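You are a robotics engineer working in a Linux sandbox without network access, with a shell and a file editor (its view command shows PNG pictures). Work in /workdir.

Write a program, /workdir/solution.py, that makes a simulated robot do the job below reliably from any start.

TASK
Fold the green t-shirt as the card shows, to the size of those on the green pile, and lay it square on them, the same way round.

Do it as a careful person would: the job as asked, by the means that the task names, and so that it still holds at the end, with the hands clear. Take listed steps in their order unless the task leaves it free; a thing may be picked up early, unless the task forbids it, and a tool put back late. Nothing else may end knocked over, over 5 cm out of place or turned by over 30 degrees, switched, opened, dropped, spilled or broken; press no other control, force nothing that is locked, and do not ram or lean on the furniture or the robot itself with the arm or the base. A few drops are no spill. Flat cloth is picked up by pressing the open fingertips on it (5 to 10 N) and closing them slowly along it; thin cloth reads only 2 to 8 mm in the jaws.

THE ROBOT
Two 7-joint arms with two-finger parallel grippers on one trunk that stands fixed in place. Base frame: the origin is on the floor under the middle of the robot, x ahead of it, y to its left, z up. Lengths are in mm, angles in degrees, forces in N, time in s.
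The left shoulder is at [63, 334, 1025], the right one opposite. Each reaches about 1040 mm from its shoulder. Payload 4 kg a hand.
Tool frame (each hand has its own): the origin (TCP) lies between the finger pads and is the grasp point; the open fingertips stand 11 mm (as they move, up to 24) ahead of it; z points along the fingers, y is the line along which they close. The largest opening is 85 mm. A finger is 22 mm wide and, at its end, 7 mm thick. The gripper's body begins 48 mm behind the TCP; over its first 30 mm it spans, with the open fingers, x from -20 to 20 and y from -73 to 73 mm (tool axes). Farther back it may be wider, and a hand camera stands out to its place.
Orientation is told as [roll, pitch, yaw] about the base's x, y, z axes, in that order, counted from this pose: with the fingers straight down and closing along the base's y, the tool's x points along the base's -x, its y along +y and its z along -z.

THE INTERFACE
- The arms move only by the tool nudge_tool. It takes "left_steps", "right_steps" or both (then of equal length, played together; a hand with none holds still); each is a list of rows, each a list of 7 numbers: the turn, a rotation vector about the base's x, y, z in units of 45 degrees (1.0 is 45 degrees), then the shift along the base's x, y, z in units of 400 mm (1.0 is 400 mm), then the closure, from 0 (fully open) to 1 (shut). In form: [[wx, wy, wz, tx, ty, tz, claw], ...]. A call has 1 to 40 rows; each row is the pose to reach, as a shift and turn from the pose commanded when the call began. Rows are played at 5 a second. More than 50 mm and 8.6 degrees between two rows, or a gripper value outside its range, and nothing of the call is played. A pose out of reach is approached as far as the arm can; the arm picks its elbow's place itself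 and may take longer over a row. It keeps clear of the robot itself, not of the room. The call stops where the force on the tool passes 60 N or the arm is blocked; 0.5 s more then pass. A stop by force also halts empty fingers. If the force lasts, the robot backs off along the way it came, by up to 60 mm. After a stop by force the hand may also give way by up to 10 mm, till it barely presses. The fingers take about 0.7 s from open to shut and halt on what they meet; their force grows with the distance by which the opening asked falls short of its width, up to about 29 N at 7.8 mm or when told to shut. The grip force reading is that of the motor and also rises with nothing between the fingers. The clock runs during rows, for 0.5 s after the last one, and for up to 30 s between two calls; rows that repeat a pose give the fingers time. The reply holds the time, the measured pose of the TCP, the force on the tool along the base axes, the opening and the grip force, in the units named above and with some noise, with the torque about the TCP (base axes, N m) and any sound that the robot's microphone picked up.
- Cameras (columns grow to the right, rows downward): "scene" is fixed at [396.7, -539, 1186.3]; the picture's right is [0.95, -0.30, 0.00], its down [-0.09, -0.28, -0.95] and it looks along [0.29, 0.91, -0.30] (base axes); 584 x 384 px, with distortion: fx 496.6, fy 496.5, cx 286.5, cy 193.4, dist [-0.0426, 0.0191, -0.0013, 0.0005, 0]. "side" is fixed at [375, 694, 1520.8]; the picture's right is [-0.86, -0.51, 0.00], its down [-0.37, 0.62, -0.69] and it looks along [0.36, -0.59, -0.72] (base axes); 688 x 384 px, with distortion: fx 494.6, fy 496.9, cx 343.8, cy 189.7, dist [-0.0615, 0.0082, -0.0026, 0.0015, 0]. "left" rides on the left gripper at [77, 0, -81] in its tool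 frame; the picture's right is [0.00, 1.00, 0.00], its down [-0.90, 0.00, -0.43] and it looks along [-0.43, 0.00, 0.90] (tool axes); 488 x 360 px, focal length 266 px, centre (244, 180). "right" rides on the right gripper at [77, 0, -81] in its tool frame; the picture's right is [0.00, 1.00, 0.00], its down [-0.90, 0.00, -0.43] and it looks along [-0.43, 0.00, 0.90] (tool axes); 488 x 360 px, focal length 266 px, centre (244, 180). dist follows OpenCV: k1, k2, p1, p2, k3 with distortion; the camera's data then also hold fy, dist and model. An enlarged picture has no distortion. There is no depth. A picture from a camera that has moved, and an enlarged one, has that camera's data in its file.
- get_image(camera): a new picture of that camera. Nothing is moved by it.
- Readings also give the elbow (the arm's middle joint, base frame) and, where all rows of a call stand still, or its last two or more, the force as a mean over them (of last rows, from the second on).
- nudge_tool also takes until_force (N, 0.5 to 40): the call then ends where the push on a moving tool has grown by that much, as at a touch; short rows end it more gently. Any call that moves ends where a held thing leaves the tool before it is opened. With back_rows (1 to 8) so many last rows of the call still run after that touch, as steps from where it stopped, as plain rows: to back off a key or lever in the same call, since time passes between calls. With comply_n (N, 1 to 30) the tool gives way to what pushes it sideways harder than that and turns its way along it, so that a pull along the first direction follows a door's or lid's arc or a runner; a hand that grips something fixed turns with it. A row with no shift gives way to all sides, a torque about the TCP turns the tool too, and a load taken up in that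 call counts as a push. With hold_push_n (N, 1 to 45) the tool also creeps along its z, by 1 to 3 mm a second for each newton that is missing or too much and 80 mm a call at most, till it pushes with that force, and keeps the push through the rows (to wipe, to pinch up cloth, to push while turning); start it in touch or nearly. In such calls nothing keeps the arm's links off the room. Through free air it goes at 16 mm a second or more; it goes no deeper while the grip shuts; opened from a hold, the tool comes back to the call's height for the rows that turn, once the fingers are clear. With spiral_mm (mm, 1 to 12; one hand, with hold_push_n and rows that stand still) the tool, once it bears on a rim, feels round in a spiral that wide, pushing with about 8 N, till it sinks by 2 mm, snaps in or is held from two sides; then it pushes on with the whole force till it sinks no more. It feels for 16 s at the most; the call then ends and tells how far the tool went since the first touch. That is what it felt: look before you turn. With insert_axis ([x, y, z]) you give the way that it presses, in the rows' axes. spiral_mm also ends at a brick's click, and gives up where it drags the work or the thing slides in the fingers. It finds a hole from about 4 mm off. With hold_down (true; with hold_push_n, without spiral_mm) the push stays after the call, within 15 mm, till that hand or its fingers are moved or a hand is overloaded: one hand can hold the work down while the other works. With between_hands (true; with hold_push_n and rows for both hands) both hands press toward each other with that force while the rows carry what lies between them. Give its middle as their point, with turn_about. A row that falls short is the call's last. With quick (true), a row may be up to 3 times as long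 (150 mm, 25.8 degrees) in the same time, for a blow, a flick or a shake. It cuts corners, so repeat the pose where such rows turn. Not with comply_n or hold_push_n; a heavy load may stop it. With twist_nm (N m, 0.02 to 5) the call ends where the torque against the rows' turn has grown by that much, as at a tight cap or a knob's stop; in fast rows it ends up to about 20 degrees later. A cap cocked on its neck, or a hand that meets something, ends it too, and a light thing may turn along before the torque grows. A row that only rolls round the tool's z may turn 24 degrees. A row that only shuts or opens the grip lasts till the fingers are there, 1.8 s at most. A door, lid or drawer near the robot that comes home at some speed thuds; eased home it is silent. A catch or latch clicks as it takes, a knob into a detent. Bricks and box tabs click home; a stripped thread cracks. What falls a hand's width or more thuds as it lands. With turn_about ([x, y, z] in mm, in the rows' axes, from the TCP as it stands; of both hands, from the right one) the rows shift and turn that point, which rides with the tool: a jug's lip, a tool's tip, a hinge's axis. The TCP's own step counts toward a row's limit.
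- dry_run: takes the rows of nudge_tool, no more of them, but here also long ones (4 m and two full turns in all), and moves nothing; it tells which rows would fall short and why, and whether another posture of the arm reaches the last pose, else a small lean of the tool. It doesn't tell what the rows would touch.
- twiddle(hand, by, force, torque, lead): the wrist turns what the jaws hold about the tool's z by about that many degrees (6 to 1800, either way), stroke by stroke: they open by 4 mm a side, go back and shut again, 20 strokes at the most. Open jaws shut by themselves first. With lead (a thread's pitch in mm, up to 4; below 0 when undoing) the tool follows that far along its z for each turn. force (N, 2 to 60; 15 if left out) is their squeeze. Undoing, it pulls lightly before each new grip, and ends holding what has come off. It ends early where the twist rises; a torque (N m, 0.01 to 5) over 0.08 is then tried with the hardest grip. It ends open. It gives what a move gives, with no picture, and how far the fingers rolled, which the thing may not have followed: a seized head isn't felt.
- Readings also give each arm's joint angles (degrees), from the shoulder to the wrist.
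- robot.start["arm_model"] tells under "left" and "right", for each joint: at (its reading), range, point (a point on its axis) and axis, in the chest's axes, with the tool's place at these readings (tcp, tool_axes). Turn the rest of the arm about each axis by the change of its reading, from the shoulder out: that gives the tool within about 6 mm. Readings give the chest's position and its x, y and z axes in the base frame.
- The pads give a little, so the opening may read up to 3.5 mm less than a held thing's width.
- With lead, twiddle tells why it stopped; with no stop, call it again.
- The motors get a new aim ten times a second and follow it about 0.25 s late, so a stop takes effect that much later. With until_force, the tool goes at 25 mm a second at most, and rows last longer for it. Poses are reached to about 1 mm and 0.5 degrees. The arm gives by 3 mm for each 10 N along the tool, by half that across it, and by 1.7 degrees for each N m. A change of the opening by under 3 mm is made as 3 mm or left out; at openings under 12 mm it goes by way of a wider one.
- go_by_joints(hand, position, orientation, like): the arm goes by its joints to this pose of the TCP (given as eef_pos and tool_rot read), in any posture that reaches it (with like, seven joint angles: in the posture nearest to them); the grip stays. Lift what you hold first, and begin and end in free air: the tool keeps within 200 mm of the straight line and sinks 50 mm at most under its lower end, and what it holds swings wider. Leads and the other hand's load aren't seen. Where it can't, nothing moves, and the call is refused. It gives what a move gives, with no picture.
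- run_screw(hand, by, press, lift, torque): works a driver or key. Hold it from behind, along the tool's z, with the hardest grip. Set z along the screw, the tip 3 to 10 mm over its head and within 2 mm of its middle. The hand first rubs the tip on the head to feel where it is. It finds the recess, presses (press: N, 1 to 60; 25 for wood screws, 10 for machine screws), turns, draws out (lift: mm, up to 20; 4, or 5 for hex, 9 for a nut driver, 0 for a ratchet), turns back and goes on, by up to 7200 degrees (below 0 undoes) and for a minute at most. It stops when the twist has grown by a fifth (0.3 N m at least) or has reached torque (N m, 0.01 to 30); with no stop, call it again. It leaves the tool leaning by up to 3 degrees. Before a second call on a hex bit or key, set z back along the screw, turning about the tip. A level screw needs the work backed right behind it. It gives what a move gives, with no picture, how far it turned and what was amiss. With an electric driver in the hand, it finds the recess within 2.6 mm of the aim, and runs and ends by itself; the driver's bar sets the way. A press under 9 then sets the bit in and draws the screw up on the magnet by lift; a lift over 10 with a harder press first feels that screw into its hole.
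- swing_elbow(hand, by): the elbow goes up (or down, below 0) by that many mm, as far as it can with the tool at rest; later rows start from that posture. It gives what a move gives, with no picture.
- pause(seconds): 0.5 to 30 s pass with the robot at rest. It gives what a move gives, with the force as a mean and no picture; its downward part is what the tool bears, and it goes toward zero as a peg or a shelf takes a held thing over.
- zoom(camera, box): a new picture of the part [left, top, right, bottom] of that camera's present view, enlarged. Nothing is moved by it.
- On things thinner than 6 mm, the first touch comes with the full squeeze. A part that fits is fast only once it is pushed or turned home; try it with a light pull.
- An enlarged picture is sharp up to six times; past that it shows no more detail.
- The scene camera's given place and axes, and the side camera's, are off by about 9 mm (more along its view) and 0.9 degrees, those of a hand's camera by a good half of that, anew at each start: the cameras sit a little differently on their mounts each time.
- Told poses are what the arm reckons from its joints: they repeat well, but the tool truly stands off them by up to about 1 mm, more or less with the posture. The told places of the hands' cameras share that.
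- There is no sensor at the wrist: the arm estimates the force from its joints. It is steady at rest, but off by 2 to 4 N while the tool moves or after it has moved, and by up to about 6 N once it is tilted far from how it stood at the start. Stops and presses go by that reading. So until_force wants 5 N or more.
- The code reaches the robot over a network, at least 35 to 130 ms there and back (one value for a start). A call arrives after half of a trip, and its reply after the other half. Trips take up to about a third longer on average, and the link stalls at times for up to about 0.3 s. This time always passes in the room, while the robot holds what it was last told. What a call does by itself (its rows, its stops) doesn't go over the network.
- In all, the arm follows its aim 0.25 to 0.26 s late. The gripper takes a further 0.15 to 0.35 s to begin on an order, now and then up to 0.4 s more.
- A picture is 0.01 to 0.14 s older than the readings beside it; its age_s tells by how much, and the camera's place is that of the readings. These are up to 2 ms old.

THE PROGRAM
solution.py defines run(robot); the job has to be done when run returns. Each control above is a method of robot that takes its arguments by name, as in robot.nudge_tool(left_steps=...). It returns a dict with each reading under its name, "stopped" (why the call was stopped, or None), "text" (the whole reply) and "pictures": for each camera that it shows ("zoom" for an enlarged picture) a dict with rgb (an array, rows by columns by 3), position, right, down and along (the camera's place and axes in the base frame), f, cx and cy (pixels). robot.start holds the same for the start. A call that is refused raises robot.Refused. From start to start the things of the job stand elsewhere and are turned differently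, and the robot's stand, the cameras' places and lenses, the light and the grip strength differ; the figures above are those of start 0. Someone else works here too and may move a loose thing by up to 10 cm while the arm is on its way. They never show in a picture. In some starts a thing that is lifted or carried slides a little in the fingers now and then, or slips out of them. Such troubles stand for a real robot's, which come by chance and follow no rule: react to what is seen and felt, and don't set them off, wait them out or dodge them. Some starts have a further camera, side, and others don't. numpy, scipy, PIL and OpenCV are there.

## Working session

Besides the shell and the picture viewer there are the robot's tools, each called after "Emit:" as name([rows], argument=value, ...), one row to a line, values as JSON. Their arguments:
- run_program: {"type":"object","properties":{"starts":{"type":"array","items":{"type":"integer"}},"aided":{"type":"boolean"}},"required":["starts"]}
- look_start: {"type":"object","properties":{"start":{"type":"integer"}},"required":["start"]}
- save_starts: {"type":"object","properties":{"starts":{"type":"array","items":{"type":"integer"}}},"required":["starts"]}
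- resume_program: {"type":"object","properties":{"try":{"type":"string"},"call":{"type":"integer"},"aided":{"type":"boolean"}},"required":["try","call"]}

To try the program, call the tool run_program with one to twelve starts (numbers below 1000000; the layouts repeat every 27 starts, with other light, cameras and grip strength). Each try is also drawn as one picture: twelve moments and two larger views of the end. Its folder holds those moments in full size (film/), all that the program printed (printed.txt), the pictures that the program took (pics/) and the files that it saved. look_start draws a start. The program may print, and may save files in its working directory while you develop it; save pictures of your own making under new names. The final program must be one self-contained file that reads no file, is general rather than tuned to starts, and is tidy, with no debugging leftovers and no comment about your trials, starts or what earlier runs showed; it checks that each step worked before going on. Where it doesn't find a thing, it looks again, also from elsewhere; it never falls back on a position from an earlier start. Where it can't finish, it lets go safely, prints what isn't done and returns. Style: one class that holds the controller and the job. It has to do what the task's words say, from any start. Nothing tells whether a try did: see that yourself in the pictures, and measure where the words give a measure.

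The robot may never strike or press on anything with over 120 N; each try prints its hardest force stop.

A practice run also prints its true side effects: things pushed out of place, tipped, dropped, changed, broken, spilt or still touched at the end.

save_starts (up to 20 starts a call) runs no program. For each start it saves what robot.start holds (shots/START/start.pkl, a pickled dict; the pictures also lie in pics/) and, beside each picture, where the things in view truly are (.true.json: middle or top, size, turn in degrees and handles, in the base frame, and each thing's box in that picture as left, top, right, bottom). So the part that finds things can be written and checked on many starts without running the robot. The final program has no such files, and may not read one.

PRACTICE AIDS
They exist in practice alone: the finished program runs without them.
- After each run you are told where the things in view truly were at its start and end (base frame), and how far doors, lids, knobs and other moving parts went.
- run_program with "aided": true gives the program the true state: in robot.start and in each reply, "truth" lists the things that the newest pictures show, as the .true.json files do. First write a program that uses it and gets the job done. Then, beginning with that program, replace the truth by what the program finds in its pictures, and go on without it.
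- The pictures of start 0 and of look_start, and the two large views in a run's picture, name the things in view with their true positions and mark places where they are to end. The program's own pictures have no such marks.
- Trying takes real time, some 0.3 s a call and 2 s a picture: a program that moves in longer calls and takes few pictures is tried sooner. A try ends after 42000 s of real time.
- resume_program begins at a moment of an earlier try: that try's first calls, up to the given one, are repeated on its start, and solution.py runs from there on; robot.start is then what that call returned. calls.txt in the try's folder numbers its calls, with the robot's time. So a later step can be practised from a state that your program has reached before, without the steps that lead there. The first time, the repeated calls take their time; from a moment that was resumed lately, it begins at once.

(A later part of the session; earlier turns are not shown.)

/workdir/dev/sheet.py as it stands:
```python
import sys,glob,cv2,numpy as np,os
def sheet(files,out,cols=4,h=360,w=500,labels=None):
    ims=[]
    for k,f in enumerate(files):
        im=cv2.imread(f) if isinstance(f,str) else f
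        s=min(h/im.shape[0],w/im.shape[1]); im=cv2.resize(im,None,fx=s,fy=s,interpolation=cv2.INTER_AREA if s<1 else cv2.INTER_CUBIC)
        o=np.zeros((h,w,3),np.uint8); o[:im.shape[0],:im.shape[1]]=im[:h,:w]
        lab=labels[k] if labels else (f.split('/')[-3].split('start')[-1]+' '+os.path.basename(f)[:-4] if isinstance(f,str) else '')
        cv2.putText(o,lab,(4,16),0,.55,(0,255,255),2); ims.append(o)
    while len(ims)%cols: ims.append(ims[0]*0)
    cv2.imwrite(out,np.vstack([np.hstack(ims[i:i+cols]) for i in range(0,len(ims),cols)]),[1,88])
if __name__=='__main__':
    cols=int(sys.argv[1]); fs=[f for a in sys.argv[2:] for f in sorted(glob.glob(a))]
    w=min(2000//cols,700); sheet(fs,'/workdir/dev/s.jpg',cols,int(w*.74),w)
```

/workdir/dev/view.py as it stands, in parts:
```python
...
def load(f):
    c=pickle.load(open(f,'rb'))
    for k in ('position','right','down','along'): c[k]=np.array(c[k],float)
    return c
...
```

```bash
cd /workdir; python3 - <<'E'
import pickle,glob
s=pickle.load(open(sorted(glob.glob('shots/*/start.pkl'))[0],'rb'))
print([k for k in s])
import json
for h in ('left','right'):
    m=s['arm_model'][h]
    print(h, type(m))
    if isinstance(m,dict):
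        for k,v in m.items(): print(' ',k,v)
E
ls runs/019_start57; head -c 3000 runs/019_start57/calls.txt; cat dev/wrap.py | head -150
```

```text
['stopped', 'text', 'time', 'left_eef_pos', 'left_tool_rot', 'left_ft_force', 'left_torque', 'left_opening', 'left_gripper_force', 'left_joint angles', 'left_elbow', 'right_eef_pos', 'right_tool_rot', 'right_ft_force', 'right_torque', 'right_opening', 'right_gripper_force', 'right_joint angles', 'right_elbow', 'chest position', 'chest axes', 'pictures', 'arm_model']
left <class 'dict'>
  at [35.11, 25.04, 55.54, 91.68, -21.23, 74.56, -156.41]
  range [[-175.0, 175.0], [-126.0, 126.0], [-175.0, 175.0], [2.0, 145.0], [-175.0, 175.0], [-117.0, 117.0], [-175.0, 175.0]]
  point [[60.0, 330.0, -128.4], [63.1, 334.4, 0.0], [139.6, 288.4, 190.6], [214.3, 231.5, 379.0], [400.2, 306.4, 321.3], [493.8, 347.2, 293.2], [493.9, 347.0, 125.7]]
  axis [[0.0, 0.0, -1.0], [0.5752, 0.818, 0.0], [0.3462, -0.2434, 0.906], [-0.2856, 0.8926, 0.349], [0.8831, 0.3865, -0.2659], [-0.401, 0.9161, -0.0001], [0.0003, 0.0, -1.0]]
  slides [False, False, False, False, False, False, False]
  tcp [493.9, 347.0, -16.3]
  tool_axes [[-1.0, -0.0009, -0.0003], [-0.0009, 1.0, 0.0], [0.0003, 0.0, -1.0]]
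right <class 'dict'>
  at [35.67, 16.74, -8.79, 86.85, 2.6, 76.59, 135.29]
  range [[-175.0, 175.0], [-126.0, 126.0], [-175.0, 175.0], [2.0, 145.0], [-175.0, 175.0], [-117.0, 117.0], [-175.0, 175.0]]
  point [[60.0, -330.0, -128.4], [63.1, -334.4, 0.0], [116.1, -304.2, 201.5], [160.9, -264.3, 403.2], [300.6, -117.1, 355.2], [373.7, -44.5, 330.7], [373.7, -44.4, 163.2]]
  axis [[0.0, 0.0, 1.0], [-0.5831, 0.8124, 0.0], [-0.2341, -0.168, -0.9576], [-0.6952, 0.7175, 0.044], [-0.6915, -0.6842, 0.2316], [-0.7034, 0.7108, -0.0001], [-0.0003, -0.0001, 1.0]]
  slides [False, False, False, False, False, False, False]
  tcp [373.7, -44.3, 21.2]
  tool_axes [[-1.0, 0.0003, -0.0003], [0.0003, 1.0, 0.0001], [0.0003, 0.0001, -1.0]]
calls.txt
film
film.png
log.txt
my
pics
printed.txt
solution.py
1 8.5 s go_by_joints
2 16.8 s go_by_joints
3 18.9 s nudge_tool
4 19.0 s get_image
5 21.2 s nudge_tool
6 21.2 s get_image
7 23.5 s nudge_tool
8 23.6 s get_image
9 25.9 s nudge_tool
10 26.0 s get_image
11 29.3 s nudge_tool
12 29.4 s get_image
13 31.7 s nudge_tool
14 31.8 s get_image
15 35.8 s nudge_tool
16 38.2 s nudge_tool
17 42.7 s nudge_tool
18 42.8 s get_image
19 44.8 s nudge_tool
20 47.4 s nudge_tool
21 51.4 s nudge_tool
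22 51.4 s get_image
23 51.5 s zoom
24 55.0 s nudge_tool
25 55.9 s nudge_tool
26 64.5 s nudge_tool
27 65.4 s nudge_tool
28 65.5 s get_image
29 73.0 s nudge_tool
30 73.1 s get_image
31 75.2 s nudge_tool
32 76.5 s nudge_tool
33 79.6 s nudge_tool
34 79.7 s get_image
35 79.8 s zoom
36 84.7 s nudge_tool
37 85.6 s nudge_tool
38 104.0 s nudge_tool
39 104.9 s nudge_tool
40 105.0 s get_image
41 105.0 s get_image
42 108.2 s nudge_tool
43 111.6 s nudge_tool
44 111.7 s get_image
45 111.7 s get_image
46 113.2 s nudge_tool
47 114.7 s nudge_tool
48 119.2 s nudge_tool
49 119.2 s get_image
50 119.3 s zoom
51 124.0 s nudge_tool
52 125.1 s nudge_tool
53 128.5 s nudge_tool
54 128.5 s get_image
55 128.6 s get_image
56 128.6 s get_image
57 128.7 s get_image
58 130.6 s nudge_tool
59 132.7 s nudge_tool
60 133.9 s nudge_tool
61 137.7 s go_by_joints
62 140.4 s go_by_joints
63 142.5 s nudge_tool
64 142.6 s get_image
65 142.7 s zoom
66 148.1 s nudge_tool
67 149.0 s nudge_tool
68 152.3 s nudge_tool
69 154.1 s nudge_tool
70 154.1 s get_image
71 154.2 s get_image
72 163.7 s nudge_tool
73 165.2 s nudge_tool
74 165.2 s get_image
75 165.3 s get_image
76 166.7 s nudge_tool
77 168.8 s nudge_tool
78 174.4 s nudge_tool
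79 174.4 s get_image
80 174.6 s zoom
81 179.7 s nudge_tool
82 180.6 s nudge_tool
83 188.4 s nudge_tool
84 189.3 s nudge_tool
85 189.4 s get_image
86 189.4 s get_image
87 198.3 s nudge_tool
88 198.4 s get_image
89 198.4 s get_image
90 200.0 s nudge_tool
91 201.5 s nudge_tool
92 207.0 s nudge_tool
93 207.1 s get_image
94 207.3 s zoom
95 212.8 s nudge_tool
96 213.8 s nudge_tool
97 217.3 s nudge_tool
98 218.3 s nudge_tool
99 218.3 s get_image
100 218.4 s get_image
101 227.4 s nudge_tool
102 227.5 s get_image
103 227.5 s get_image
104 229.0 s nudge_tool
105 230.3 s nudge_tool
106 235.9 s nudge_tool
107 235.9 s get_image
108 236.1 s zoom
109 240.8 s nudge_tool
110 241.8 s nudge_tool
111 245.1 s nudge_tool
112 246.0 s nudge_tool
113 246.1 s get_image
114 246.1 s get_image
115 255.5 s nudge_tool
116 255.6 s get_image
117 255.6 s get_image
118 257.8 s nudge_tool
119 259.9 s nudge_tool
120 265.9 s nudge_tool
121 266.0 s get_image
122 266.1 s zoom
123 270.1 s nudge_tool
124 270.2 s get_image
125 270.2 s get_image
126 271.4 s nudge_tool
127 278.7 s go_by_joints
128 281.2 s go_by_joints
129 283.9 s nudge_tool
130 283.9 s get_image
131 284.1 s zoom
132 289.7 s nudge_tool
133 290.6 s nudge_tool
134 298.4 s nudge_tool
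135 299.3 s nudge_tool
136 299.4 s get_image
137 299.4 s get_image
138 309.1 s nudge_tool
139 309.1 s get_image
140 309.2 s get_image
141 311.4 s nudg# dev wrapper: logging, picture saving, air mode
import os,time,pickle,traceback,importlib
from core import *
import core
class Late(Exception): pass
def r1(x): return np.round(np.array(x,float),1).tolist()
class Dev(ShirtFolder):
    cap=110
    def __init__(s,robot):
        super().__init__(robot); s.f=open('log.txt','w'); s.t0=time.time(); s.k=0; s.tag='prep'; s.name='look'; s.truth=None; os.makedirs('my',exist_ok=True)
    def log(s,*a): print(*a,file=s.f,flush=True)
    def play(s,rows,**o):
        if time.time()-s.t0>s.cap*60: raise Late()
        stop=super().play(rows,**o); r=s.reply; known=('time','left_','right_','chest','left joints','right joints','truth','stopped')
        extra=[l[:230] for l in r['text'].split('\n') if l and not l.startswith(known)]
        s.log(f"  #{s.robot._n} t={r['time']:.1f} real={time.time()-s.t0:.0f}",*[f"{h[0]}:{r1(s.pose[h][:6])} F{r[h+'_ft_force']} o{r[h+'_opening']} j7={r[h+'_joint angles'][6]}" for h in rows],(stop or '')[:90],*extra)
        return stop
    def snap(s,name,cam='left',box=None):
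        r=s.robot.get_image(camera=cam) if box is None else s.robot.zoom(camera=cam,box=box); p=r['pictures'][cam if box is None else 'zoom']; s.k+=1
        q=dict(p,truth=r.get('truth'),mount=s.mount if cam=='left' else np.zeros(6),table=s.table,pile_top=s.pile_top,pile={k:v for k,v in (s.pile or {}).items() if k not in('mask','inside')},pose={h:s.pose[h].copy() for h in HANDS})
        pickle.dump(q,open(f'my/{s.k:03d}_{s.tag}_{name}.pkl','wb')); s.truth=r.get('truth'); return p
    def look(s,pose=None):
        if pose is not None: s.withdraw(pose)
        s.last=s.snap('glance' if pose is None else 'all' if pose[1]==430 else 'look'); return s.last
    def shirt_truth(s):
        for t in s.truth or []:
            if t['name']=='green t-shirt': return {k:v for k,v in t.items() if k not in('name','box','corners')}
    def survey(s,height):
        g=super().survey(height)
        if g is None: s.log('SURVEY none'); return g
        s.log('SURVEY',s.k,s.stage,round(g['area']),len(g['print']),s.shirt_truth()); s.closeup(g['outline']); return g
    def closeup(s,pts,h=0):
        p=s.last; A,c=s.camera(p,s.mount); d=(np.c_[pts,np.full(len(pts),s.table+h)]-c)@A; uv=d[:,:2]/d[:,2:]*p['f']+[p['cx'],p['cy']]
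        lo=np.clip(uv.min(0)-12,0,None); hi=np.minimum(uv.max(0)+12,[488,360]); s.snap('zoom','left',[int(x) for x in(*lo,*hi)])
    def find_side(s,g):
        d=super().find_side(g); s.log('  side',{k:round(d[k],2) for k in PATTERN},r1(d['origin']),round(bearing(d['axes'][:,1]),1),'fold',s.far_fold(g,d)); return d
    def measure(s,g,axis):
        b=ShirtFolder.measure(g,axis)
        if b: s.log('  box',{k:r1(b[k]) for k in('middle','width','length','out')},round(bearing(b['axis']),1),round(b['fill'],2))
        return b
    def pinch(s,grips,*a,**k):
        s.log('  pinch',{h:(r1(g[0]),round(g[1])) for h,g in grips.items()},a,k)
        try: super().pinch(grips,*a,**k)
        finally:
            for h in grips: s.snap('shut',h)
    def release(s,wipes,*a,**k):
        for h in wipes: s.snap('end',h)
        super().release(wipes,*a,**k)
    def follow(s,strip,shift):
        o,A=super().follow(strip,shift); m=strip['middle']
        s.log('  follow planned',r1(shift),'seen',r1(o+A@m-m),round(bearing(A[:,0]),1),s.shirt_truth()); s.snap('glance','scene'); return o,A
    def misfit(s):
        x=super().misfit(); s.log('MISFIT',r1(x),s.shirt_truth(),[t for t in s.truth or [] if 'folded' in t['name']]); m=s.pile['middle']
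        s.closeup(np.array([m+150*unit(a) for a in range(0,360,30)]),50); return x
    def prepare(s):
        super().prepare(); s.log('PREP mount',r1(s.mount),'table',r1(s.table),'edge',s.edge,'pile h',r1(s.pile_top),'room',[s.room(y,30) for y in(150,300,450,550,650)],[t for t in s.truth or [] if 'folded' in t['name']])
    def step(s):
        try: super().step()
        except (RuntimeError,s.robot.Refused) as e: s.log('TROUBLE',e); raise
    def final(s):
        m=s.pile['middle']; s.tag='final'; s.look(s.view_pose(m[0]-300,m[1]+60,150,-10,85)); s.snap('final','scene')
    def go(s):
        try: s.work(); s.log('END',s.stage); s.final()
        except Late: s.log('LATE')
        except Exception: s.log(traceback.format_exc())
def tagged(name,tag):
    def f(s,*a,**k):
        s.tag=tag; s.log('==',name)
        return getattr(super(Dev,s),name)(*a,**k)
    setattr(Dev,name,f)
for n,t in(('shake_out','shake'),('stretch_out','stretch'),('spread','spread'),('fold_side','side'),('fold_hem','hem'),('turn_over','turn'),('take_off_pile','off')): tagged(n,t)

class Air(Dev):
    """runs the motions on made-up shapes, above the real things"""
    def shape(s,poly):
        m=np.zeros(SIZE[::-1],np.uint8); cv2.fillPoly(m,[np.round((np.array(poly)-CORNER)/STEP).astype(np.int32)],1)
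        s.colours=lambda p,h:(m>0,m<0,m==0); g=s.garments(None,0)[0]; del s.colours; return g
    def play(s,rows,**o):
        o.pop('hold_push_n',None); o.pop('insert_axis',None); return super().play(rows,**o)
    def check_hold(s): pass
    def check(s,*a): s.look(s.view_pose(610,430,440-s.up,0,15))
    def follow(s,strip,shift): return shift,np.eye(2)
    def find_pile(s,*a):
        if s.pile is None: super().find_pile(*a)
        else: s.withdraw(s.pile_view(s.pile['middle']))
    def work(s):
        s.prepare(); s.up=0
        def rect(c,ang,l,w): return s.measure(s.shape([np.array(c)+turning(ang)@(a*l/2,b*w/2) for a,b in((1,1),(1,-1),(-1,-1),(-1,1))]),unit(ang))
        s.up=0; s.table+=s.up; s.read_poses(); s.pile_top=41
        s.shake_out(np.array([757,70.]),unit(138),24); s.check()
        s.stretch_out(s.shape([(640,712),(690,500),(600,270),(580,270),(510,480)])); s.check()
        half=NECK+[SHOULDER_SEAM,SLEEVE_TIP,CUFF_END,ARMPIT,HEM_CORNER]
        A=np.column_stack([unit(-131),unit(-41)]); g=s.shape(np.array([625,540])+np.array(half+[(-250,105)])@A.T); s.spread(g,s.find_side(g)); s.check()
        A=np.column_stack([unit(168),unit(-102)]); g=s.shape(np.array([778,715])+np.array(half+[(-90,415),(-90,20)])@A.T); d=s.find_side(g); s.log(s.lies_ready(g,d))
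        s.spread(g,d); s.check(); s.fold_side(g,d)
        s.fold_hem(rect(np.array([778,715])+207*unit(-102),78,415,180))
        s.turn_over(rect(np.array([778,715])+460*unit(-102),78,220,180))
        s.take_off_pile()

class Lenient(Dev):
    """never does a fold again"""
    def lies_ready(s,g,d):
        ok=super().lies_ready(g,d); s.log('  ready',ok)
        return ok or (s.tag=='spread' and len(g['print'])<40 and s.far_fold(g,d) is not None)
    def folded_to(s,g,length):
        s.log('  folded_to',super().folded_to(g,length) is not None); b=s.measure(g,s.collar)
        if not b: raise Late()
        return b
    def misfit(s):
        super().misfit(); return 0

class Twice(Lenient):
    """lenient first, then a forced redo (strict) with an injected slip"""
    second=False; slip=None
    def lies_ready(s,g,d): return Dev.lies_ready(s,g,d) if s.second else super().lies_ready(g,d)
    def folded_to(s,g,l): return Dev.folded_to(s,g,l) if s.second else super().folded_to(g,l)
    def misfit(s):
        x=Dev.misfit(s); s.final()
        if s.second: return 0
        s.second=True; return 99
    def move(s,ways,*a,**k):
        r=super().move(ways,*a,**k)
        if s.tag=='turn' and all(s.pose[h][6]==0 and s.pose[h][2]>200 for h in HANDS): s.snap('hang','scene')
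        return r
    def play(s,rows,**o):
        if s.second and s.slip and s.tag==s.slip[0] and not o:
            h=s.slip[1]
            if h in rows and len(rows[h])>s.slip[2]+6 and s.pose[h][6]==0:
                rows={k:[np.array(r) for r in v] for k,v in rows.items()}
                for r in rows[h][s.slip[2]:s.slip[2]+4]: r[6]=40
                s.log('INJECT',s.slip); s.slip=None
        return super().play(rows,**o)

class Once(Dev):
    """strict until the shirt is on the pile, then stops"""
    def misfit(s):
        super().misfit(); return 0
    def final(s):
        m=s.pile['middle']; s.tag='final'
        try: s.look(s.view_pose(max(m[0]-300,400),m[1]+60,150,-10,80))
        except RuntimeError: pass
        s.snap('final','scene')
```

```bash
cd /workdir; cat dev/offline.py; cat dev/un.py; for k in 57 61 62; do echo == $k; grep -n -i "far\|ready\|side " runs/019_start$k/log.txt | cut -c1-220 | head -40; done
```

```text
import sys,os,glob; sys.path.insert(0,'/workdir/dev')
from wrap import *
from fake import Fake
from view import load
class F(Fake):
    def get_image(s,camera):
        r=s.reply(); best=min(P,key=lambda p:np.linalg.norm(p['position']-s.p['left']-[60,0,100])+200*np.linalg.norm(p['right']-s.R['left'][:,1]))
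        r['pictures']={camera:best}; return r
P=[load(f) for f in sorted(glob.glob(f'/workdir/runs/012_start{sys.argv[1]}/my/*prep*.pkl'))]
os.makedirs('/tmp/off',exist_ok=True); os.chdir('/tmp/off')
class A(Air):
    def touch(s,p,h):
        try: super().touch(p,h)
        except RuntimeError: pass
        return 0 if h<50 else 41
    def calibrate(s,p): return super().calibrate(P[:6])
    def snap(s,name,cam='left',box=None): return s.robot.get_image(cam)['pictures'][cam]
s=A(F()); t=time.time(); s.go(); print(time.time()-t)
# helpers for unaided runs: pictures + calibration (cached)
import sys,glob,json,os,pickle,re; sys.path.insert(0,'/workdir/dev')
from core import *
from sheet import sheet
from st import ortho
class R: start={}
def pic(f):
    p=json.load(open(f[:-4]+'.json'))
    for k in('position','right','down','along'): p[k]=np.array(p[k],float)
    p['rgb']=cv2.imread(f)[:,:,::-1].copy(); p['name']=os.path.basename(f)[:3]; return p
def runs(run): return sorted(glob.glob(f'/workdir/runs/{run}_start*'),key=lambda d:int(d.split('start')[-1]))
def load_run(d):
    P=[pic(f) for f in sorted(glob.glob(d+'/pics/*_left.png'))][1:]
    s=ShirtFolder(R()); s.table=740.5; s.pile_top=41.3; c='/tmp/cal_'+os.path.basename(d)+'.pkl'
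    if os.path.exists(c): s.mount=pickle.load(open(c,'rb'))
    else: s.calibrate(P[:6]); pickle.dump(s.mount,open(c,'wb'))
    for p in P:
        p['mount']=s.mount; p['table']=s.table
        p['kind']='pile' if p['along'][2]<-.995 and 1200<p['position'][2]<1225 else 'all' if abs(p['position'][1]-430)<8 else 'other'
    for p in P[:6]: p['kind']='prep'
    s.map_table([P[0],P[5]])
    for p in P:
        if p['kind']=='pile':
            s.pile=next(filter(None,map(s.as_folded,s.garments(p,0.7*41.3)))); break
    return s,P
def laid(s,P):
    """pile views that show the shirt on the pile: they follow a pile view taken for the turn-over"""
    out=[]
    for a,b,c in zip(P,P[1:],P[2:]):
        if a['kind']=='all' and b['kind']=='pile' and c['kind']=='pile': out.append(c)
    return out
def measures(s,p):
    P=s.pile; A=np.column_stack([P['axis'],P['across']])
    g,top=(min(s.garments(p,s.pile_top+m),key=lambda g:np.linalg.norm(g['centre']-P['middle'])) for m in(15,27))
    Q=(g['outline']-P['middle'])@A
    ours,theirs=top['print'].mean(0),P['print'].mean(0); tree=cKDTree(P['print']-theirs)
    turn=min(range(-180,180,2),key=lambda t:(tree.query((top['print'][::4]-ours)@turning(t))[0]**2).mean())
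    neck=P['middle']+P['axis']*(P['length']/2-13)-theirs
    off=(ours+turning(turn)@neck-theirs-neck)@A
    return dict(top=Q[:,0].max()-P['length']/2,foot=-Q[:,0].min()-P['length']/2,left=Q[:,1].max()-P['width']/2,right=-Q[:,1].min()-P['width']/2,
                turn=turn,neck_a=off[0],neck_s=off[1],ratio=100*len(top['print'])/len(P['print']))
if __name__=='__main__':
    ims=[];labs=[]; mode=sys.argv[2] if len(sys.argv)>2 else 'last'
    for d in runs(sys.argv[1]):
        s,P=load_run(d); L=laid(s,P); k=d.split('start')[-1]
        for p in L:
            m=measures(s,p); print(k,p['name'],'last' if p is L[-1] else 'redo',{a:round(b) for a,b in m.items()})
            if (mode=='last')==(p is L[-1]):
                im,px=ortho(p,56,s.pile['middle'],bearing(s.pile['axis']),(150,140),280/490); cv2.polylines(im,[px(s.pile['outline'])],True,(0,0,255),1); ims.append(im); labs.append(k+' '+p['name'])
    sheet(ims,'/workdir/dev/s.jpg',4,ims[0].shape[0],490,labs)
== 57
25:  side {'neck': np.float64(0.47), 'sleeve': np.float64(0.7), 'side': np.float64(0.08), 'hem': np.float64(0.0)} [656.1, 329.1] -136.2 fold None
37:  side {'neck': np.float64(0.75), 'sleeve': np.float64(0.58), 'side': np.float64(0.0), 'hem': np.float64(0.0)} [545.8, 602.1] -22.4 fold None
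50:  side {'neck': np.float64(0.61), 'sleeve': np.float64(0.91), 'side': np.float64(0.9), 'hem': np.float64(0.1)} [612.2, 532.0] -40.2 fold None
62:  side {'neck': np.float64(0.61), 'sleeve': np.float64(0.75), 'side': np.float64(0.76), 'hem': np.float64(0.09)} [612.1, 531.6] -40.0 fold None
74:  side {'neck': np.float64(0.91), 'sleeve': np.float64(0.88), 'side': np.float64(0.75), 'hem': np.float64(0.32)} [784.2, 709.3] -103.0 fold (array([104.24256201,  69.54244615]), np.float64(4.07986555468365))
86:  side {'neck': np.float64(0.88), 'sleeve': np.float64(0.87), 'side': np.float64(0.79), 'hem': np.float64(0.69)} [781.8, 707.9] -99.4 fold (array([100.04327963,  61.76905012]), np.float64(3.563112041385949))
98:  side {'neck': np.float64(0.96), 'sleeve': np.float64(0.87), 'side': np.float64(0.94), 'hem': np.float64(0.96)} [790.7, 702.7] -100.8 fold (array([92.20771239, 69.42402012]), np.float64(8.565990284470097))
110:  side {'neck': np.float64(0.96), 'sleeve': np.float64(0.87), 'side': np.float64(0.95), 'hem': np.float64(0.92)} [792.9, 705.8] -99.6 fold (array([93.01544172, 60.89869828]), np.float64(10.007621505194905))
113:  #124 t=270.1 real=5951 l:[561.9, 576.0, 216.5, 56.5, 4.7, 0.2] F[-0.3, 0.6, 0.9] o43.2 j7=-24.6 r:[529.9, 67.8, 179.9, 53.4, 8.6, 20.1] F[-1.6, -1.0, 0.8] o43.2 j7=-26.5 a hand fell short of its way right hand out 
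118:  side {'neck': np.float64(0.96), 'sleeve': np.float64(0.87), 'side': np.float64(0.94), 'hem': np.float64(0.93)} [792.6, 705.6] -99.6 fold (array([93.61608988, 61.02680284]), np.float64(10.264483060662847))
130:  side {'neck': np.float64(0.96), 'sleeve': np.float64(0.88), 'side': np.float64(0.97), 'hem': np.float64(0.97)} [796.5, 702.3] -102.1 fold (array([90.36291592, 66.1632285 ]), np.float64(7.96716588720399))
142:  side {'neck': np.float64(0.92), 'sleeve': np.float64(0.88), 'side': np.float64(0.93), 'hem': np.float64(0.89)} [798.7, 712.2] -103.1 fold (array([93.10875284, 70.04594049]), np.float64(6.9721438361526396))
== 61
22:  side {'neck': np.float64(0.47), 'sleeve': np.float64(0.71), 'side': np.float64(0.07), 'hem': np.float64(0.0)} [656.6, 327.5] -136.0 fold None
34:  side {'neck': np.float64(0.76), 'sleeve': np.float64(0.63), 'side': np.float64(0.0), 'hem': np.float64(0.0)} [552.7, 551.8] -13.3 fold None
47:  side {'neck': np.float64(0.69), 'sleeve': np.float64(0.9), 'side': np.float64(0.89), 'hem': np.float64(0.11)} [610.5, 525.8] -39.8 fold None
59:  side {'neck': np.float64(0.92), 'sleeve': np.float64(0.9), 'side': np.float64(0.96), 'hem': np.float64(0.97)} [785.0, 719.1] -104.2 fold (array([101.46162379,  91.65703521]), np.float64(7.5803355041925045))
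71:  side {'neck': np.float64(0.95), 'sleeve': np.float64(0.9), 'side': np.float64(0.97), 'hem': np.float64(0.89)} [761.4, 705.2] -99.0 fold (array([120.40560267,  81.0824267 ]), np.float64(7.689194564472203))
83:  side {'neck': np.float64(0.54), 'sleeve': np.float64(0.94), 'side': np.float64(0.95), 'hem': np.float64(0.89)} [768.7, 704.7] -99.4 fold (array([103.19936875,  76.72653082]), np.float64(10.432047017721416))
95:  side {'neck': np.float64(0.94), 'sleeve': np.float64(0.89), 'side': np.float64(0.97), 'hem': np.float64(0.86)} [807.6, 700.9] -102.3 fold (array([90.67024715, 61.56039308]), np.float64(5.320605937808473))
107:  side {'neck': np.float64(0.24), 'sleeve': np.float64(0.91), 'side': np.float64(0.97), 'hem': np.float64(0.95)} [776.9, 701.7] -98.6 fold (array([100.4404505 ,  70.70274276]), np.float64(11.46660831161239))
110:  #123 t=277.0 real=5959 l:[551.5, 568.6, 216.4, 57.1, 4.6, 0.1] F[-1.1, -0.9, 0.8] o43.7 j7=-20.8 r:[521.7, 62.4, 180.5, 53.6, 8.2, 19.2] F[0.3, 1.6, 1.8] o44.1 j7=-27.1 a hand fell short of its way right hand out o
115:  side {'neck': np.float64(0.23), 'sleeve': np.float64(0.91), 'side': np.float64(0.97), 'hem': np.float64(0.95)} [776.9, 701.8] -98.6 fold (array([100.64114037,  70.37246484]), np.float64(11.210308103378281))
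127:  side {'neck': np.float64(0.81), 'sleeve': np.float64(0.9), 'side': np.float64(0.93), 'hem': np.float64(0.83)} [782.9, 706.8] -97.8 fold (array([100.25107762,  54.28805432]), np.float64(12.457541146036036))
139:  side {'neck': np.float64(0.69), 'sleeve': np.float64(0.92), 'side': np.float64(0.95), 'hem': np.float64(0.91)} [772.8, 692.0] -97.2 fold (array([103.28396085,  63.37666301]), np.float64(9.955528081767469))
151:  side {'neck': np.float64(0.75), 'sleeve': np.float64(0.89), 'side': np.float64(0.96), 'hem': np.float64(0.87)} [794.0, 700.7] -99.2 fold (array([92.78964673, 54.46842408]), np.float64(11.716232771461634))
163:  side {'neck': np.float64(0.9), 'sleeve': np.float64(0.92), 'side': np.float64(0.94), 'hem': np.float64(0.97)} [779.1, 698.3] -99.2 fold (array([101.89841291,  71.03088641]), np.float64(7.651942696056636))
== 62
25:  side {'neck': np.float64(0.47), 'sleeve': np.float64(0.7), 'side': np.float64(0.08), 'hem': np.float64(0.0)} [654.9, 329.4] -136.0 fold None
37:  side {'neck': np.float64(0.75), 'sleeve': np.float64(0.58), 'side': np.float64(0.0), 'hem': np.float64(0.0)} [526.7, 369.0] 10.8 fold None
50:  side {'neck': np.float64(0.61), 'sleeve': np.float64(0.9), 'side': np.float64(0.92), 'hem': np.float64(0.1)} [614.4, 531.6] -40.1 fold None
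62:  side {'neck': np.float64(0.95), 'sleeve': np.float64(0.9), 'side': np.float64(0.89), 'hem': np.float64(0.87)} [762.9, 710.7] -99.6 fold (array([110.46607213,  80.1697589 ]), np.float64(9.208062011944847))
74:  side {'neck': np.float64(0.95), 'sleeve': np.float64(0.91), 'side': np.float64(0.95), 'hem': np.float64(0.98)} [778.2, 712.5] -100.6 fold (array([105.69860032,  77.42828864]), np.float64(5.10492397238751))
86:  side {'neck': np.float64(0.52), 'sleeve': np.float64(0.91), 'side': np.float64(0.94), 'hem': np.float64(0.92)} [750.3, 714.2] -98.0 fold (array([111.08765778,  90.85830053]), np.float64(11.731611905185233))
98:  side {'neck': np.float64(0.95), 'sleeve': np.float64(0.9), 'side': np.float64(0.93), 'hem': np.float64(0.9)} [772.1, 705.1] -98.8 fold (array([105.88594929,  72.66886605]), np.float64(8.26344251093282))
110:  side {'neck': np.float64(0.8), 'sleeve': np.float64(0.9), 'side': np.float64(0.93), 'hem': np.float64(0.95)} [785.6, 705.8] -102.3 fold (array([94.85674965, 86.24861218]), np.float64(8.685525211984455))
122:  side {'neck': np.float64(0.95), 'sleeve': np.float64(0.88), 'side': np.float64(0.91), 'hem': np.float64(0.67)} [775.0, 707.8] -98.0 fold (array([107.48655829,  59.8221849 ]), np.float64(16.79018713059031))
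134:  side {'neck': np.float64(0.98), 'sleeve': np.float64(0.89), 'side': np.float64(0.96), 'hem': np.float64(0.96)} [776.7, 709.3] -102.2 fold (array([101.82169111,  91.88469785]), np.float64(8.17059616070469))
146:  side {'neck': np.float64(0.94), 'sleeve': np.float64(0.89), 'side': np.float64(0.93), 'hem': np.float64(0.7)} [777.8, 707.5] -99.3 fold (array([107.31539447,  64.42481637]), np.float64(13.232247259388053))
158:  side {'neck': np.float64(0.96), 'sleeve': np.float64(0.88), 'side': np.float64(0.94), 'hem': np.float64(0.93)} [769.5, 707.2] -98.5 fold (array([107.8647194 ,  77.32050636]), np.float64(8.764763964598274))
170:  side {'neck': np.float64(0.93), 'sleeve': np.float64(0.88), 'side': np.float64(0.87), 'hem': np.float64(0.79)} [765.0, 705.8] -96.1 fold (array([113.12920895,  57.72072308]), np.float64(11.139096336946622))
```

```bash
cd /workdir; tail -40 runs/019_start57/solution.py; diff dev/core_018.py dev/core_019.py
```

```text
import sys; sys.path.insert(0,'/workdir/dev')
from wrap import *
def run(robot):
    s=Once(robot); s.cap=140; k=int(os.getcwd().split('start')[-1])
    s.TAPER=[(2,-8),(3,-12)][k%2]; s.TURN_INSET=[32,25][k//2%2]; s.log('VARIANT',s.TAPER,s.TURN_INSET); s.go()
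29a30
> DRAWN_LENGTH = 425
34c35
<     "hem": [HEM_CORNER, (-50, HEM_CORNER[1])],
---
>     "hem": [(HEM_CORNER[0], DRAWN_LENGTH), (-50, DRAWN_LENGTH)],
82,83c83,85
<     TURN_INSET = 40
<     FAR_BEND = 4          # width that a side flap loses as it is folded in
---
>     TURN_INSET = 32
>     TAPER = (2, -8)       # the sides are folded this far beyond the pile's, at the neck and at the hem
>     FAR_BEND = {"left": 5, "right": -4}     # how far short of its mirror place a flap is laid
97c99,100
<         self.other_ends = cycle((140, 90, 270))     # where to take it if stretching shows nothing to go by
---
>         self.other_ends = cycle((140, 270, 90))     # where to take it if stretching shows nothing to go by
>         self.troubles = 0             # how many steps in a row have failed
554c557
<         """How far the edges and the collar of the shirt on the pile are from those of the pile."""
---
>         """How far the edges, the size and the collar of the shirt on the pile are from those of the pile."""
561c564
<         beyond = abs((edges["outline"] - pile["middle"]) @ frame) - [pile["length"] / 2, pile["width"] / 2]
---
>         outline, size = (edges["outline"] - pile["middle"]) @ frame, np.array([pile["length"], pile["width"]])
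567c570,571
<         return max(beyond.max(), *abs((ours + turning(turn) @ neck - theirs - neck) @ frame))
---
>         return max(*(abs(outline).max(0) - size / 2), *(np.ptp(outline, axis=0) - size),
>                    *abs((ours + turning(turn) @ neck - theirs - neck) @ frame))
621a626,629
>     def loose_grip(self, end, inward, depth):
>         """Where to take a loose end of the shirt: deeper in after each miss."""
>         return self.on_table(end + (depth + 6 * self.troubles) * inward, inward), bearing(inward), np.zeros(2)
> 
624c632
<         self.pinch({"left": (self.on_table(end + depth * inward, inward), bearing(inward), np.zeros(2))}, 40, 6)
---
>         self.pinch({"left": self.loose_grip(end, inward, depth)}, 40, 6)
638,641c646,647
<         grips = {}
<         for hand, way, depth in zip(HANDS, ([0, 1], [0, -1]), (14, 5)):
<             end, inward = self.end(shirt, np.array(way))
<             grips[hand] = (self.on_table(end + depth * inward, inward), bearing(inward), np.zeros(2))
---
>         grips = {"left": self.loose_grip(*self.end(shirt, unit(90)), 14),
>                  "right": self.loose_grip(*self.end(shirt, unit(-90)), 5)}
692a699,712
>     def half_widths(self):
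>         """How far from the middle the sides are folded, at the neck and at the hem.
> 
>         The hem is made narrower, as its flaps open a little while the packet is turned over.
>         """
>         return self.pile["width"] / 2 + np.array(self.TAPER)
> 
>     @staticmethod
>     def hinge(origin, axes, half_widths, point):
>         """The point of a side's crease that lies nearest to a point of its flap."""
>         top, foot = origin + np.column_stack([half_widths, [0, HEM_CORNER[1]]]) @ axes.T
>         along = normed(foot - top)
>         return top + along * ((point - top) @ along)
> 
712d731
<         half = self.pile["width"] / 2
714,715c733,734
<         hinges = origin + half * u + np.outer([100, 250, 400], v)
<         origin[0] -= np.clip(max(x + 8 - self.room(y, 75) for x, y in hinges), 0, 25)
---
>         crease = origin + self.pile["width"] / 2 * u + np.outer([100, 250, 400], v)
>         origin[0] -= np.clip(max(x + 8 - self.room(y, 75) for x, y in crease), 0, 25)
726c745,747
<             height = out - half + 70
---
>             start = line + out * u
>             hinge = self.hinge(origin, np.column_stack([u, v]), self.half_widths(), start)
>             height = np.linalg.norm(start - hinge) + 70
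729,730c750,751
<             offset = self.flap_offset(hand, self.FAR_BEND * u, v)
<             ways[hand] = way + self.arc(hand, line + half * u, line + out * u, offset, (heading, heading),
---
>             offset = self.flap_offset(hand, self.FAR_BEND[hand] * u, v)
>             ways[hand] = way + self.arc(hand, hinge, start, offset, (heading, heading),
750c771
<                 and (abs(fold[0] - self.pile["width"] / 2) - self.slack() < [11, 17]).all())
---
>                 and (abs(fold[0] - self.half_widths()) - self.slack() < [11, 15]).all())
797,800c818
<         half = self.pile["width"] / 2
<         hinge_out = half - 0.4 * (self.far_fold(shirt, side)[0] - half)
<         ends = side["origin"] + np.outer(hinge_out, u) + np.outer([0, HEM_CORNER[1]], v)
<         along = normed(ends[1] - ends[0])
---
>         widths = self.half_widths() - 0.4 * (self.far_fold(shirt, side)[0] - self.half_widths())
806,807c824,825
<             hinge = ends[0] + along * ((start - ends[0]) @ along)
<             heading = self.pose[hand][3], self.carried(hand, mirror_in(along), hinge)
---
>             hinge = self.hinge(side["origin"], side["axes"], widths, start)
>             heading = self.pose[hand][3], self.carried(hand, -mirror_in(start - hinge), hinge)
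828c846,848
<         axis, grips = box["axis"], {}
---
>         frame, grips = np.column_stack([box["axis"], box["across"]]), {}
>         along, aside = ((box["outline"] - box["middle"]) @ frame).T
>         beside = abs(along + box["length"] / 2 - 50) < 25
830,833c850,852
<             line = box["middle"] + side * (box["width"] / 2 - inset) * box["across"]
<             close = box["outline"][abs((box["outline"] - line) @ box["across"]) < 9]
<             end = max(((close - line) @ axis).min(), -box["length"] / 2 - 5)
<             grips[hand] = (line + axis * (end + depth), bearing(box["across"]), axis)
---
>             line = np.median(aside[beside & (side * aside > 0)]) - side * inset
>             end = max(along[abs(aside - line) < 9].min(), -box["length"] / 2 - 5)
>             grips[hand] = (box["middle"] + frame @ [end + depth, line], bearing(box["across"]), box["axis"])
851c870,871
<             poses = self.arc(hand, shift + turn @ hinge, shift + turn @ starts[hand], 0, headings[hand],
---
>             gathered = -5 * axis * (hand == "right")     # the leaning hand takes up more cloth
>             poses = self.arc(hand, shift + turn @ hinge, shift + turn @ starts[hand], gathered, headings[hand],
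898c918
<             if self.misfit() < 20 + self.slack():
---
>             if self.misfit() < 18 + self.slack():
910c930
<         elif self.stage == "narrowed" and (strip := self.folded_to(shirt, HEM_CORNER[1])):
---
>         elif self.stage == "narrowed" and (strip := self.folded_to(shirt, DRAWN_LENGTH)):
924,925c944
<         troubles = 0
<         while self.stage not in ("done", "askew") and troubles < 5 and self.reply["time"] < self.TIME_LIMIT:
---
>         while self.stage not in ("done", "askew") and self.troubles < 5 and self.reply["time"] < self.TIME_LIMIT:
928c947
<                 troubles = 0
---
>                 self.troubles = 0
930,931c949,950
<             except (RuntimeError, self.robot.Refused) as trouble:
<                 troubles += 1
---
>             except (RuntimeError, ValueError, self.robot.Refused) as trouble:
>                 self.troubles += 1
```

```bash
cd /workdir; python3 - <<'E'
import re,glob
import numpy as np
for run in('017','019'):
  for d in sorted(glob.glob(f'runs/{run}_start*'),key=lambda d:int(d.split('start')[-1])):
    L=open(d+'/log.txt').read().split('\n'); out=[]; pr=None
    for l in L:
        if l.startswith('SURVEY') and 'none' not in l: pr=int(l.split()[4]); 
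        m=re.search(r"neck': np.float64\(([\d.]+)\).*fold \(array\(\[\s*([\d.]+)\s*,\s*([\d.]+)\s*\]\), np.float64\(([\d.]+)",l)
        if m: out.append(f"{'F' if pr>40 else 'b'}({float(m[2]):.0f},{float(m[3]):.0f},r{float(m[4]):.0f})")
        if l.startswith('== fold_side'): out.append('OK')
        if l.startswith('== take_off'): out.append('|')
    print(run,d.split('start')[-1],' '.join(out))
E
```

```text
017 27 F(106,75,r7) b(85,93,r6) OK | F(20,177,r8) b(87,83,r13) F(88,96,r6) b(90,94,r9) OK
017 28 F(100,71,r8) b(87,97,r9) OK
017 29 F(95,98,r13) b(81,89,r9) OK |
017 30 F(103,88,r4) b(100,114,r7) OK | b(94,77,r7) OK
017 31 F(98,84,r4) b(90,84,r8) OK | F(99,115,r19)
017 32 F(92,74,r6) b(102,82,r13) OK |
017 33 F(92,93,r11) b(83,104,r9) OK | F(44,90,r6) b(87,98,r9) OK
017 34 F(98,76,r9) b(76,95,r14) OK | F(198,154,r33)
017 35 F(93,87,r8) b(104,81,r8) OK | b(91,102,r8) F(87,95,r4) b(91,96,r5) OK
017 36 F(98,101,r6) b(87,92,r7) OK | F(28,144,r5) b(102,72,r16) F(90,88,r8) b(96,88,r7) OK b(97,39,r21)
017 37 F(99,84,r3) b(106,104,r8) OK |
017 38 F(98,103,r7) b(69,95,r9) OK | b(90,94,r5) OK
019 51 F(102,90,r7) b(96,92,r6) OK
019 52 b(161,160,r24) b(91,85,r6) OK
019 53 b(195,150,r29) b(91,79,r4) OK
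019 54 F(102,78,r8) b(106,80,r8) F(99,80,r7) b(98,77,r10) OK
019 55 F(106,67,r5) b(92,79,r9) OK
019 56 F(103,66,r11) b(101,91,r13) F(91,78,r8) b(97,85,r6) OK
019 57 F(104,70,r4) b(100,62,r4) F(92,69,r9) b(93,61,r10) b(94,61,r10) F(90,66,r8) b(93,70,r7) OK
019 58 F(105,76,r5) b(92,69,r9) OK
019 59 F(101,77,r6) b(87,74,r6) OK
019 60 F(108,85,r12) b(100,83,r7) OK
019 61 F(101,92,r8) b(120,81,r8) F(103,77,r10) b(91,62,r5) F(100,71,r11) F(101,70,r11) b(100,54,r12) F(103,63,r10) b(93,54,r12) F(102,71,r8)
019 62 F(110,80,r9) b(106,77,r5) F(111,91,r12) b(106,73,r8) F(95,86,r9) b(107,60,r17) F(102,92,r8) b(107,64,r13) F(108,77,r9) b(113,58,r11)
```

```bash
cd /workdir; python3 dev/fin.py 019 2>&1 | cut -c1-260 | head -60; python3 dev/un.py 018 last | grep last
```

```text
51 far [96. 92.] strip(near,far) top[90, -90] mid[83, -93] hem[78, -87] | gap 15,101 z37 -> 64,90 z36 top[97, -85] foot[87, -86] ends 104,-117 neck[87. 13.]
52 far [91. 85.] strip(near,far) top[90, -87] mid[87, -87] hem[82, -78] | gap 42,98 z43
53 far [91. 79.] strip(near,far) top[90, -87] mid[86, -83] hem[84, -80]
54 far [98. 77.] strip(near,far) top[90, -90] mid[89, -87] hem[85, -73] | gap 32,92 z50 -> 87,87 z35 top[101, -83] foot[87, -85] ends 103,-116 neck[83. 13.]
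55 far [92. 79.] strip(near,far) top[89, -84] mid[83, -85] hem[77, -72] | gap 18,101 z37 -> 57,102 z36 top[87, -90] foot[84, -81] ends 107,-111 neck[93. -2.]
56 far [97. 85.] strip(near,far) top[88, -92] mid[86, -89] hem[81, -81] | gap 30,95 z39 -> 60,97 z37 top[92, -90] foot[88, -83] ends 101,-120 neck[85.  4.]
57 far [93. 70.] strip(near,far) top[90, -86] mid[85, -81] hem[83, -69] | gap 47,107 z50
58 far [92. 69.] strip(near,far) top[88, -89] mid[88, -81] hem[86, -66] | gap 37,80 z40 -> 76,77 z40 top[104, -86] foot[85, -84] ends 108,-111 neck[94.  9.]
59 far [87. 74.] strip(near,far) top[96, -82] mid[90, -80] hem[86, -72] | gap 21,99 z41 -> 87,94 z37 top[94, -97] foot[84, -86] ends 113,-112 neck[102.   2.]
60 far [100.  83.] strip(near,far) top[96, -92] mid[93, -89] hem[97, -79] | gap 51,90 z39 -> 106,80 z36 top[97, -102] foot[86, -96] ends 115,-112 neck[102.  -3.]
39 121 last {'top': -2, 'foot': 3, 'left': 5, 'right': 0, 'turn': -2, 'neck_a': 0, 'neck_s': -2, 'ratio': 92}
40 195 last {'top': 12, 'foot': 2, 'left': 3, 'right': 4, 'turn': -4, 'neck_a': 9, 'neck_s': -8, 'ratio': 93}
41 120 last {'top': -4, 'foot': 6, 'left': 16, 'right': 6, 'turn': 0, 'neck_a': -2, 'neck_s': 2, 'ratio': 95}
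42 121 last {'top': -6, 'foot': 9, 'left': 11, 'right': 4, 'turn': 0, 'neck_a': 0, 'neck_s': -3, 'ratio': 94}
43 171 last {'top': -3, 'foot': 3, 'left': 6, 'right': 9, 'turn': -4, 'neck_a': -4, 'neck_s': -15, 'ratio': 93}
44 121 last {'top': -7, 'foot': 9, 'left': 15, 'right': 12, 'turn': -6, 'neck_a': -4, 'neck_s': -16, 'ratio': 90}
45 119 last {'top': -9, 'foot': 10, 'left': 9, 'right': 7, 'turn': -2, 'neck_a': -4, 'neck_s': -5, 'ratio': 92}
46 298 last {'top': 7, 'foot': 3, 'left': 14, 'right': 2, 'turn': 2, 'neck_a': 6, 'neck_s': 11, 'ratio': 98}
47 192 last {'top': 0, 'foot': 3, 'left': -3, 'right': 11, 'turn': 0, 'neck_a': 13, 'neck_s': -4, 'ratio': 95}
48 120 last {'top': 7, 'foot': 6, 'left': 19, 'right': 6, 'turn': 4, 'neck_a': 3, 'neck_s': 11, 'ratio': 97}
49 258 last {'top': 1, 'foot': 11, 'left': 11, 'right': 7, 'turn': 2, 'neck_a': 2, 'neck_s': 1, 'ratio': 86}
50 195 last {'top': -1, 'foot': 9, 'left': 18, 'right': 3, 'turn': 4, 'neck_a': 0, 'neck_s': 10, 'ratio': 89}
```

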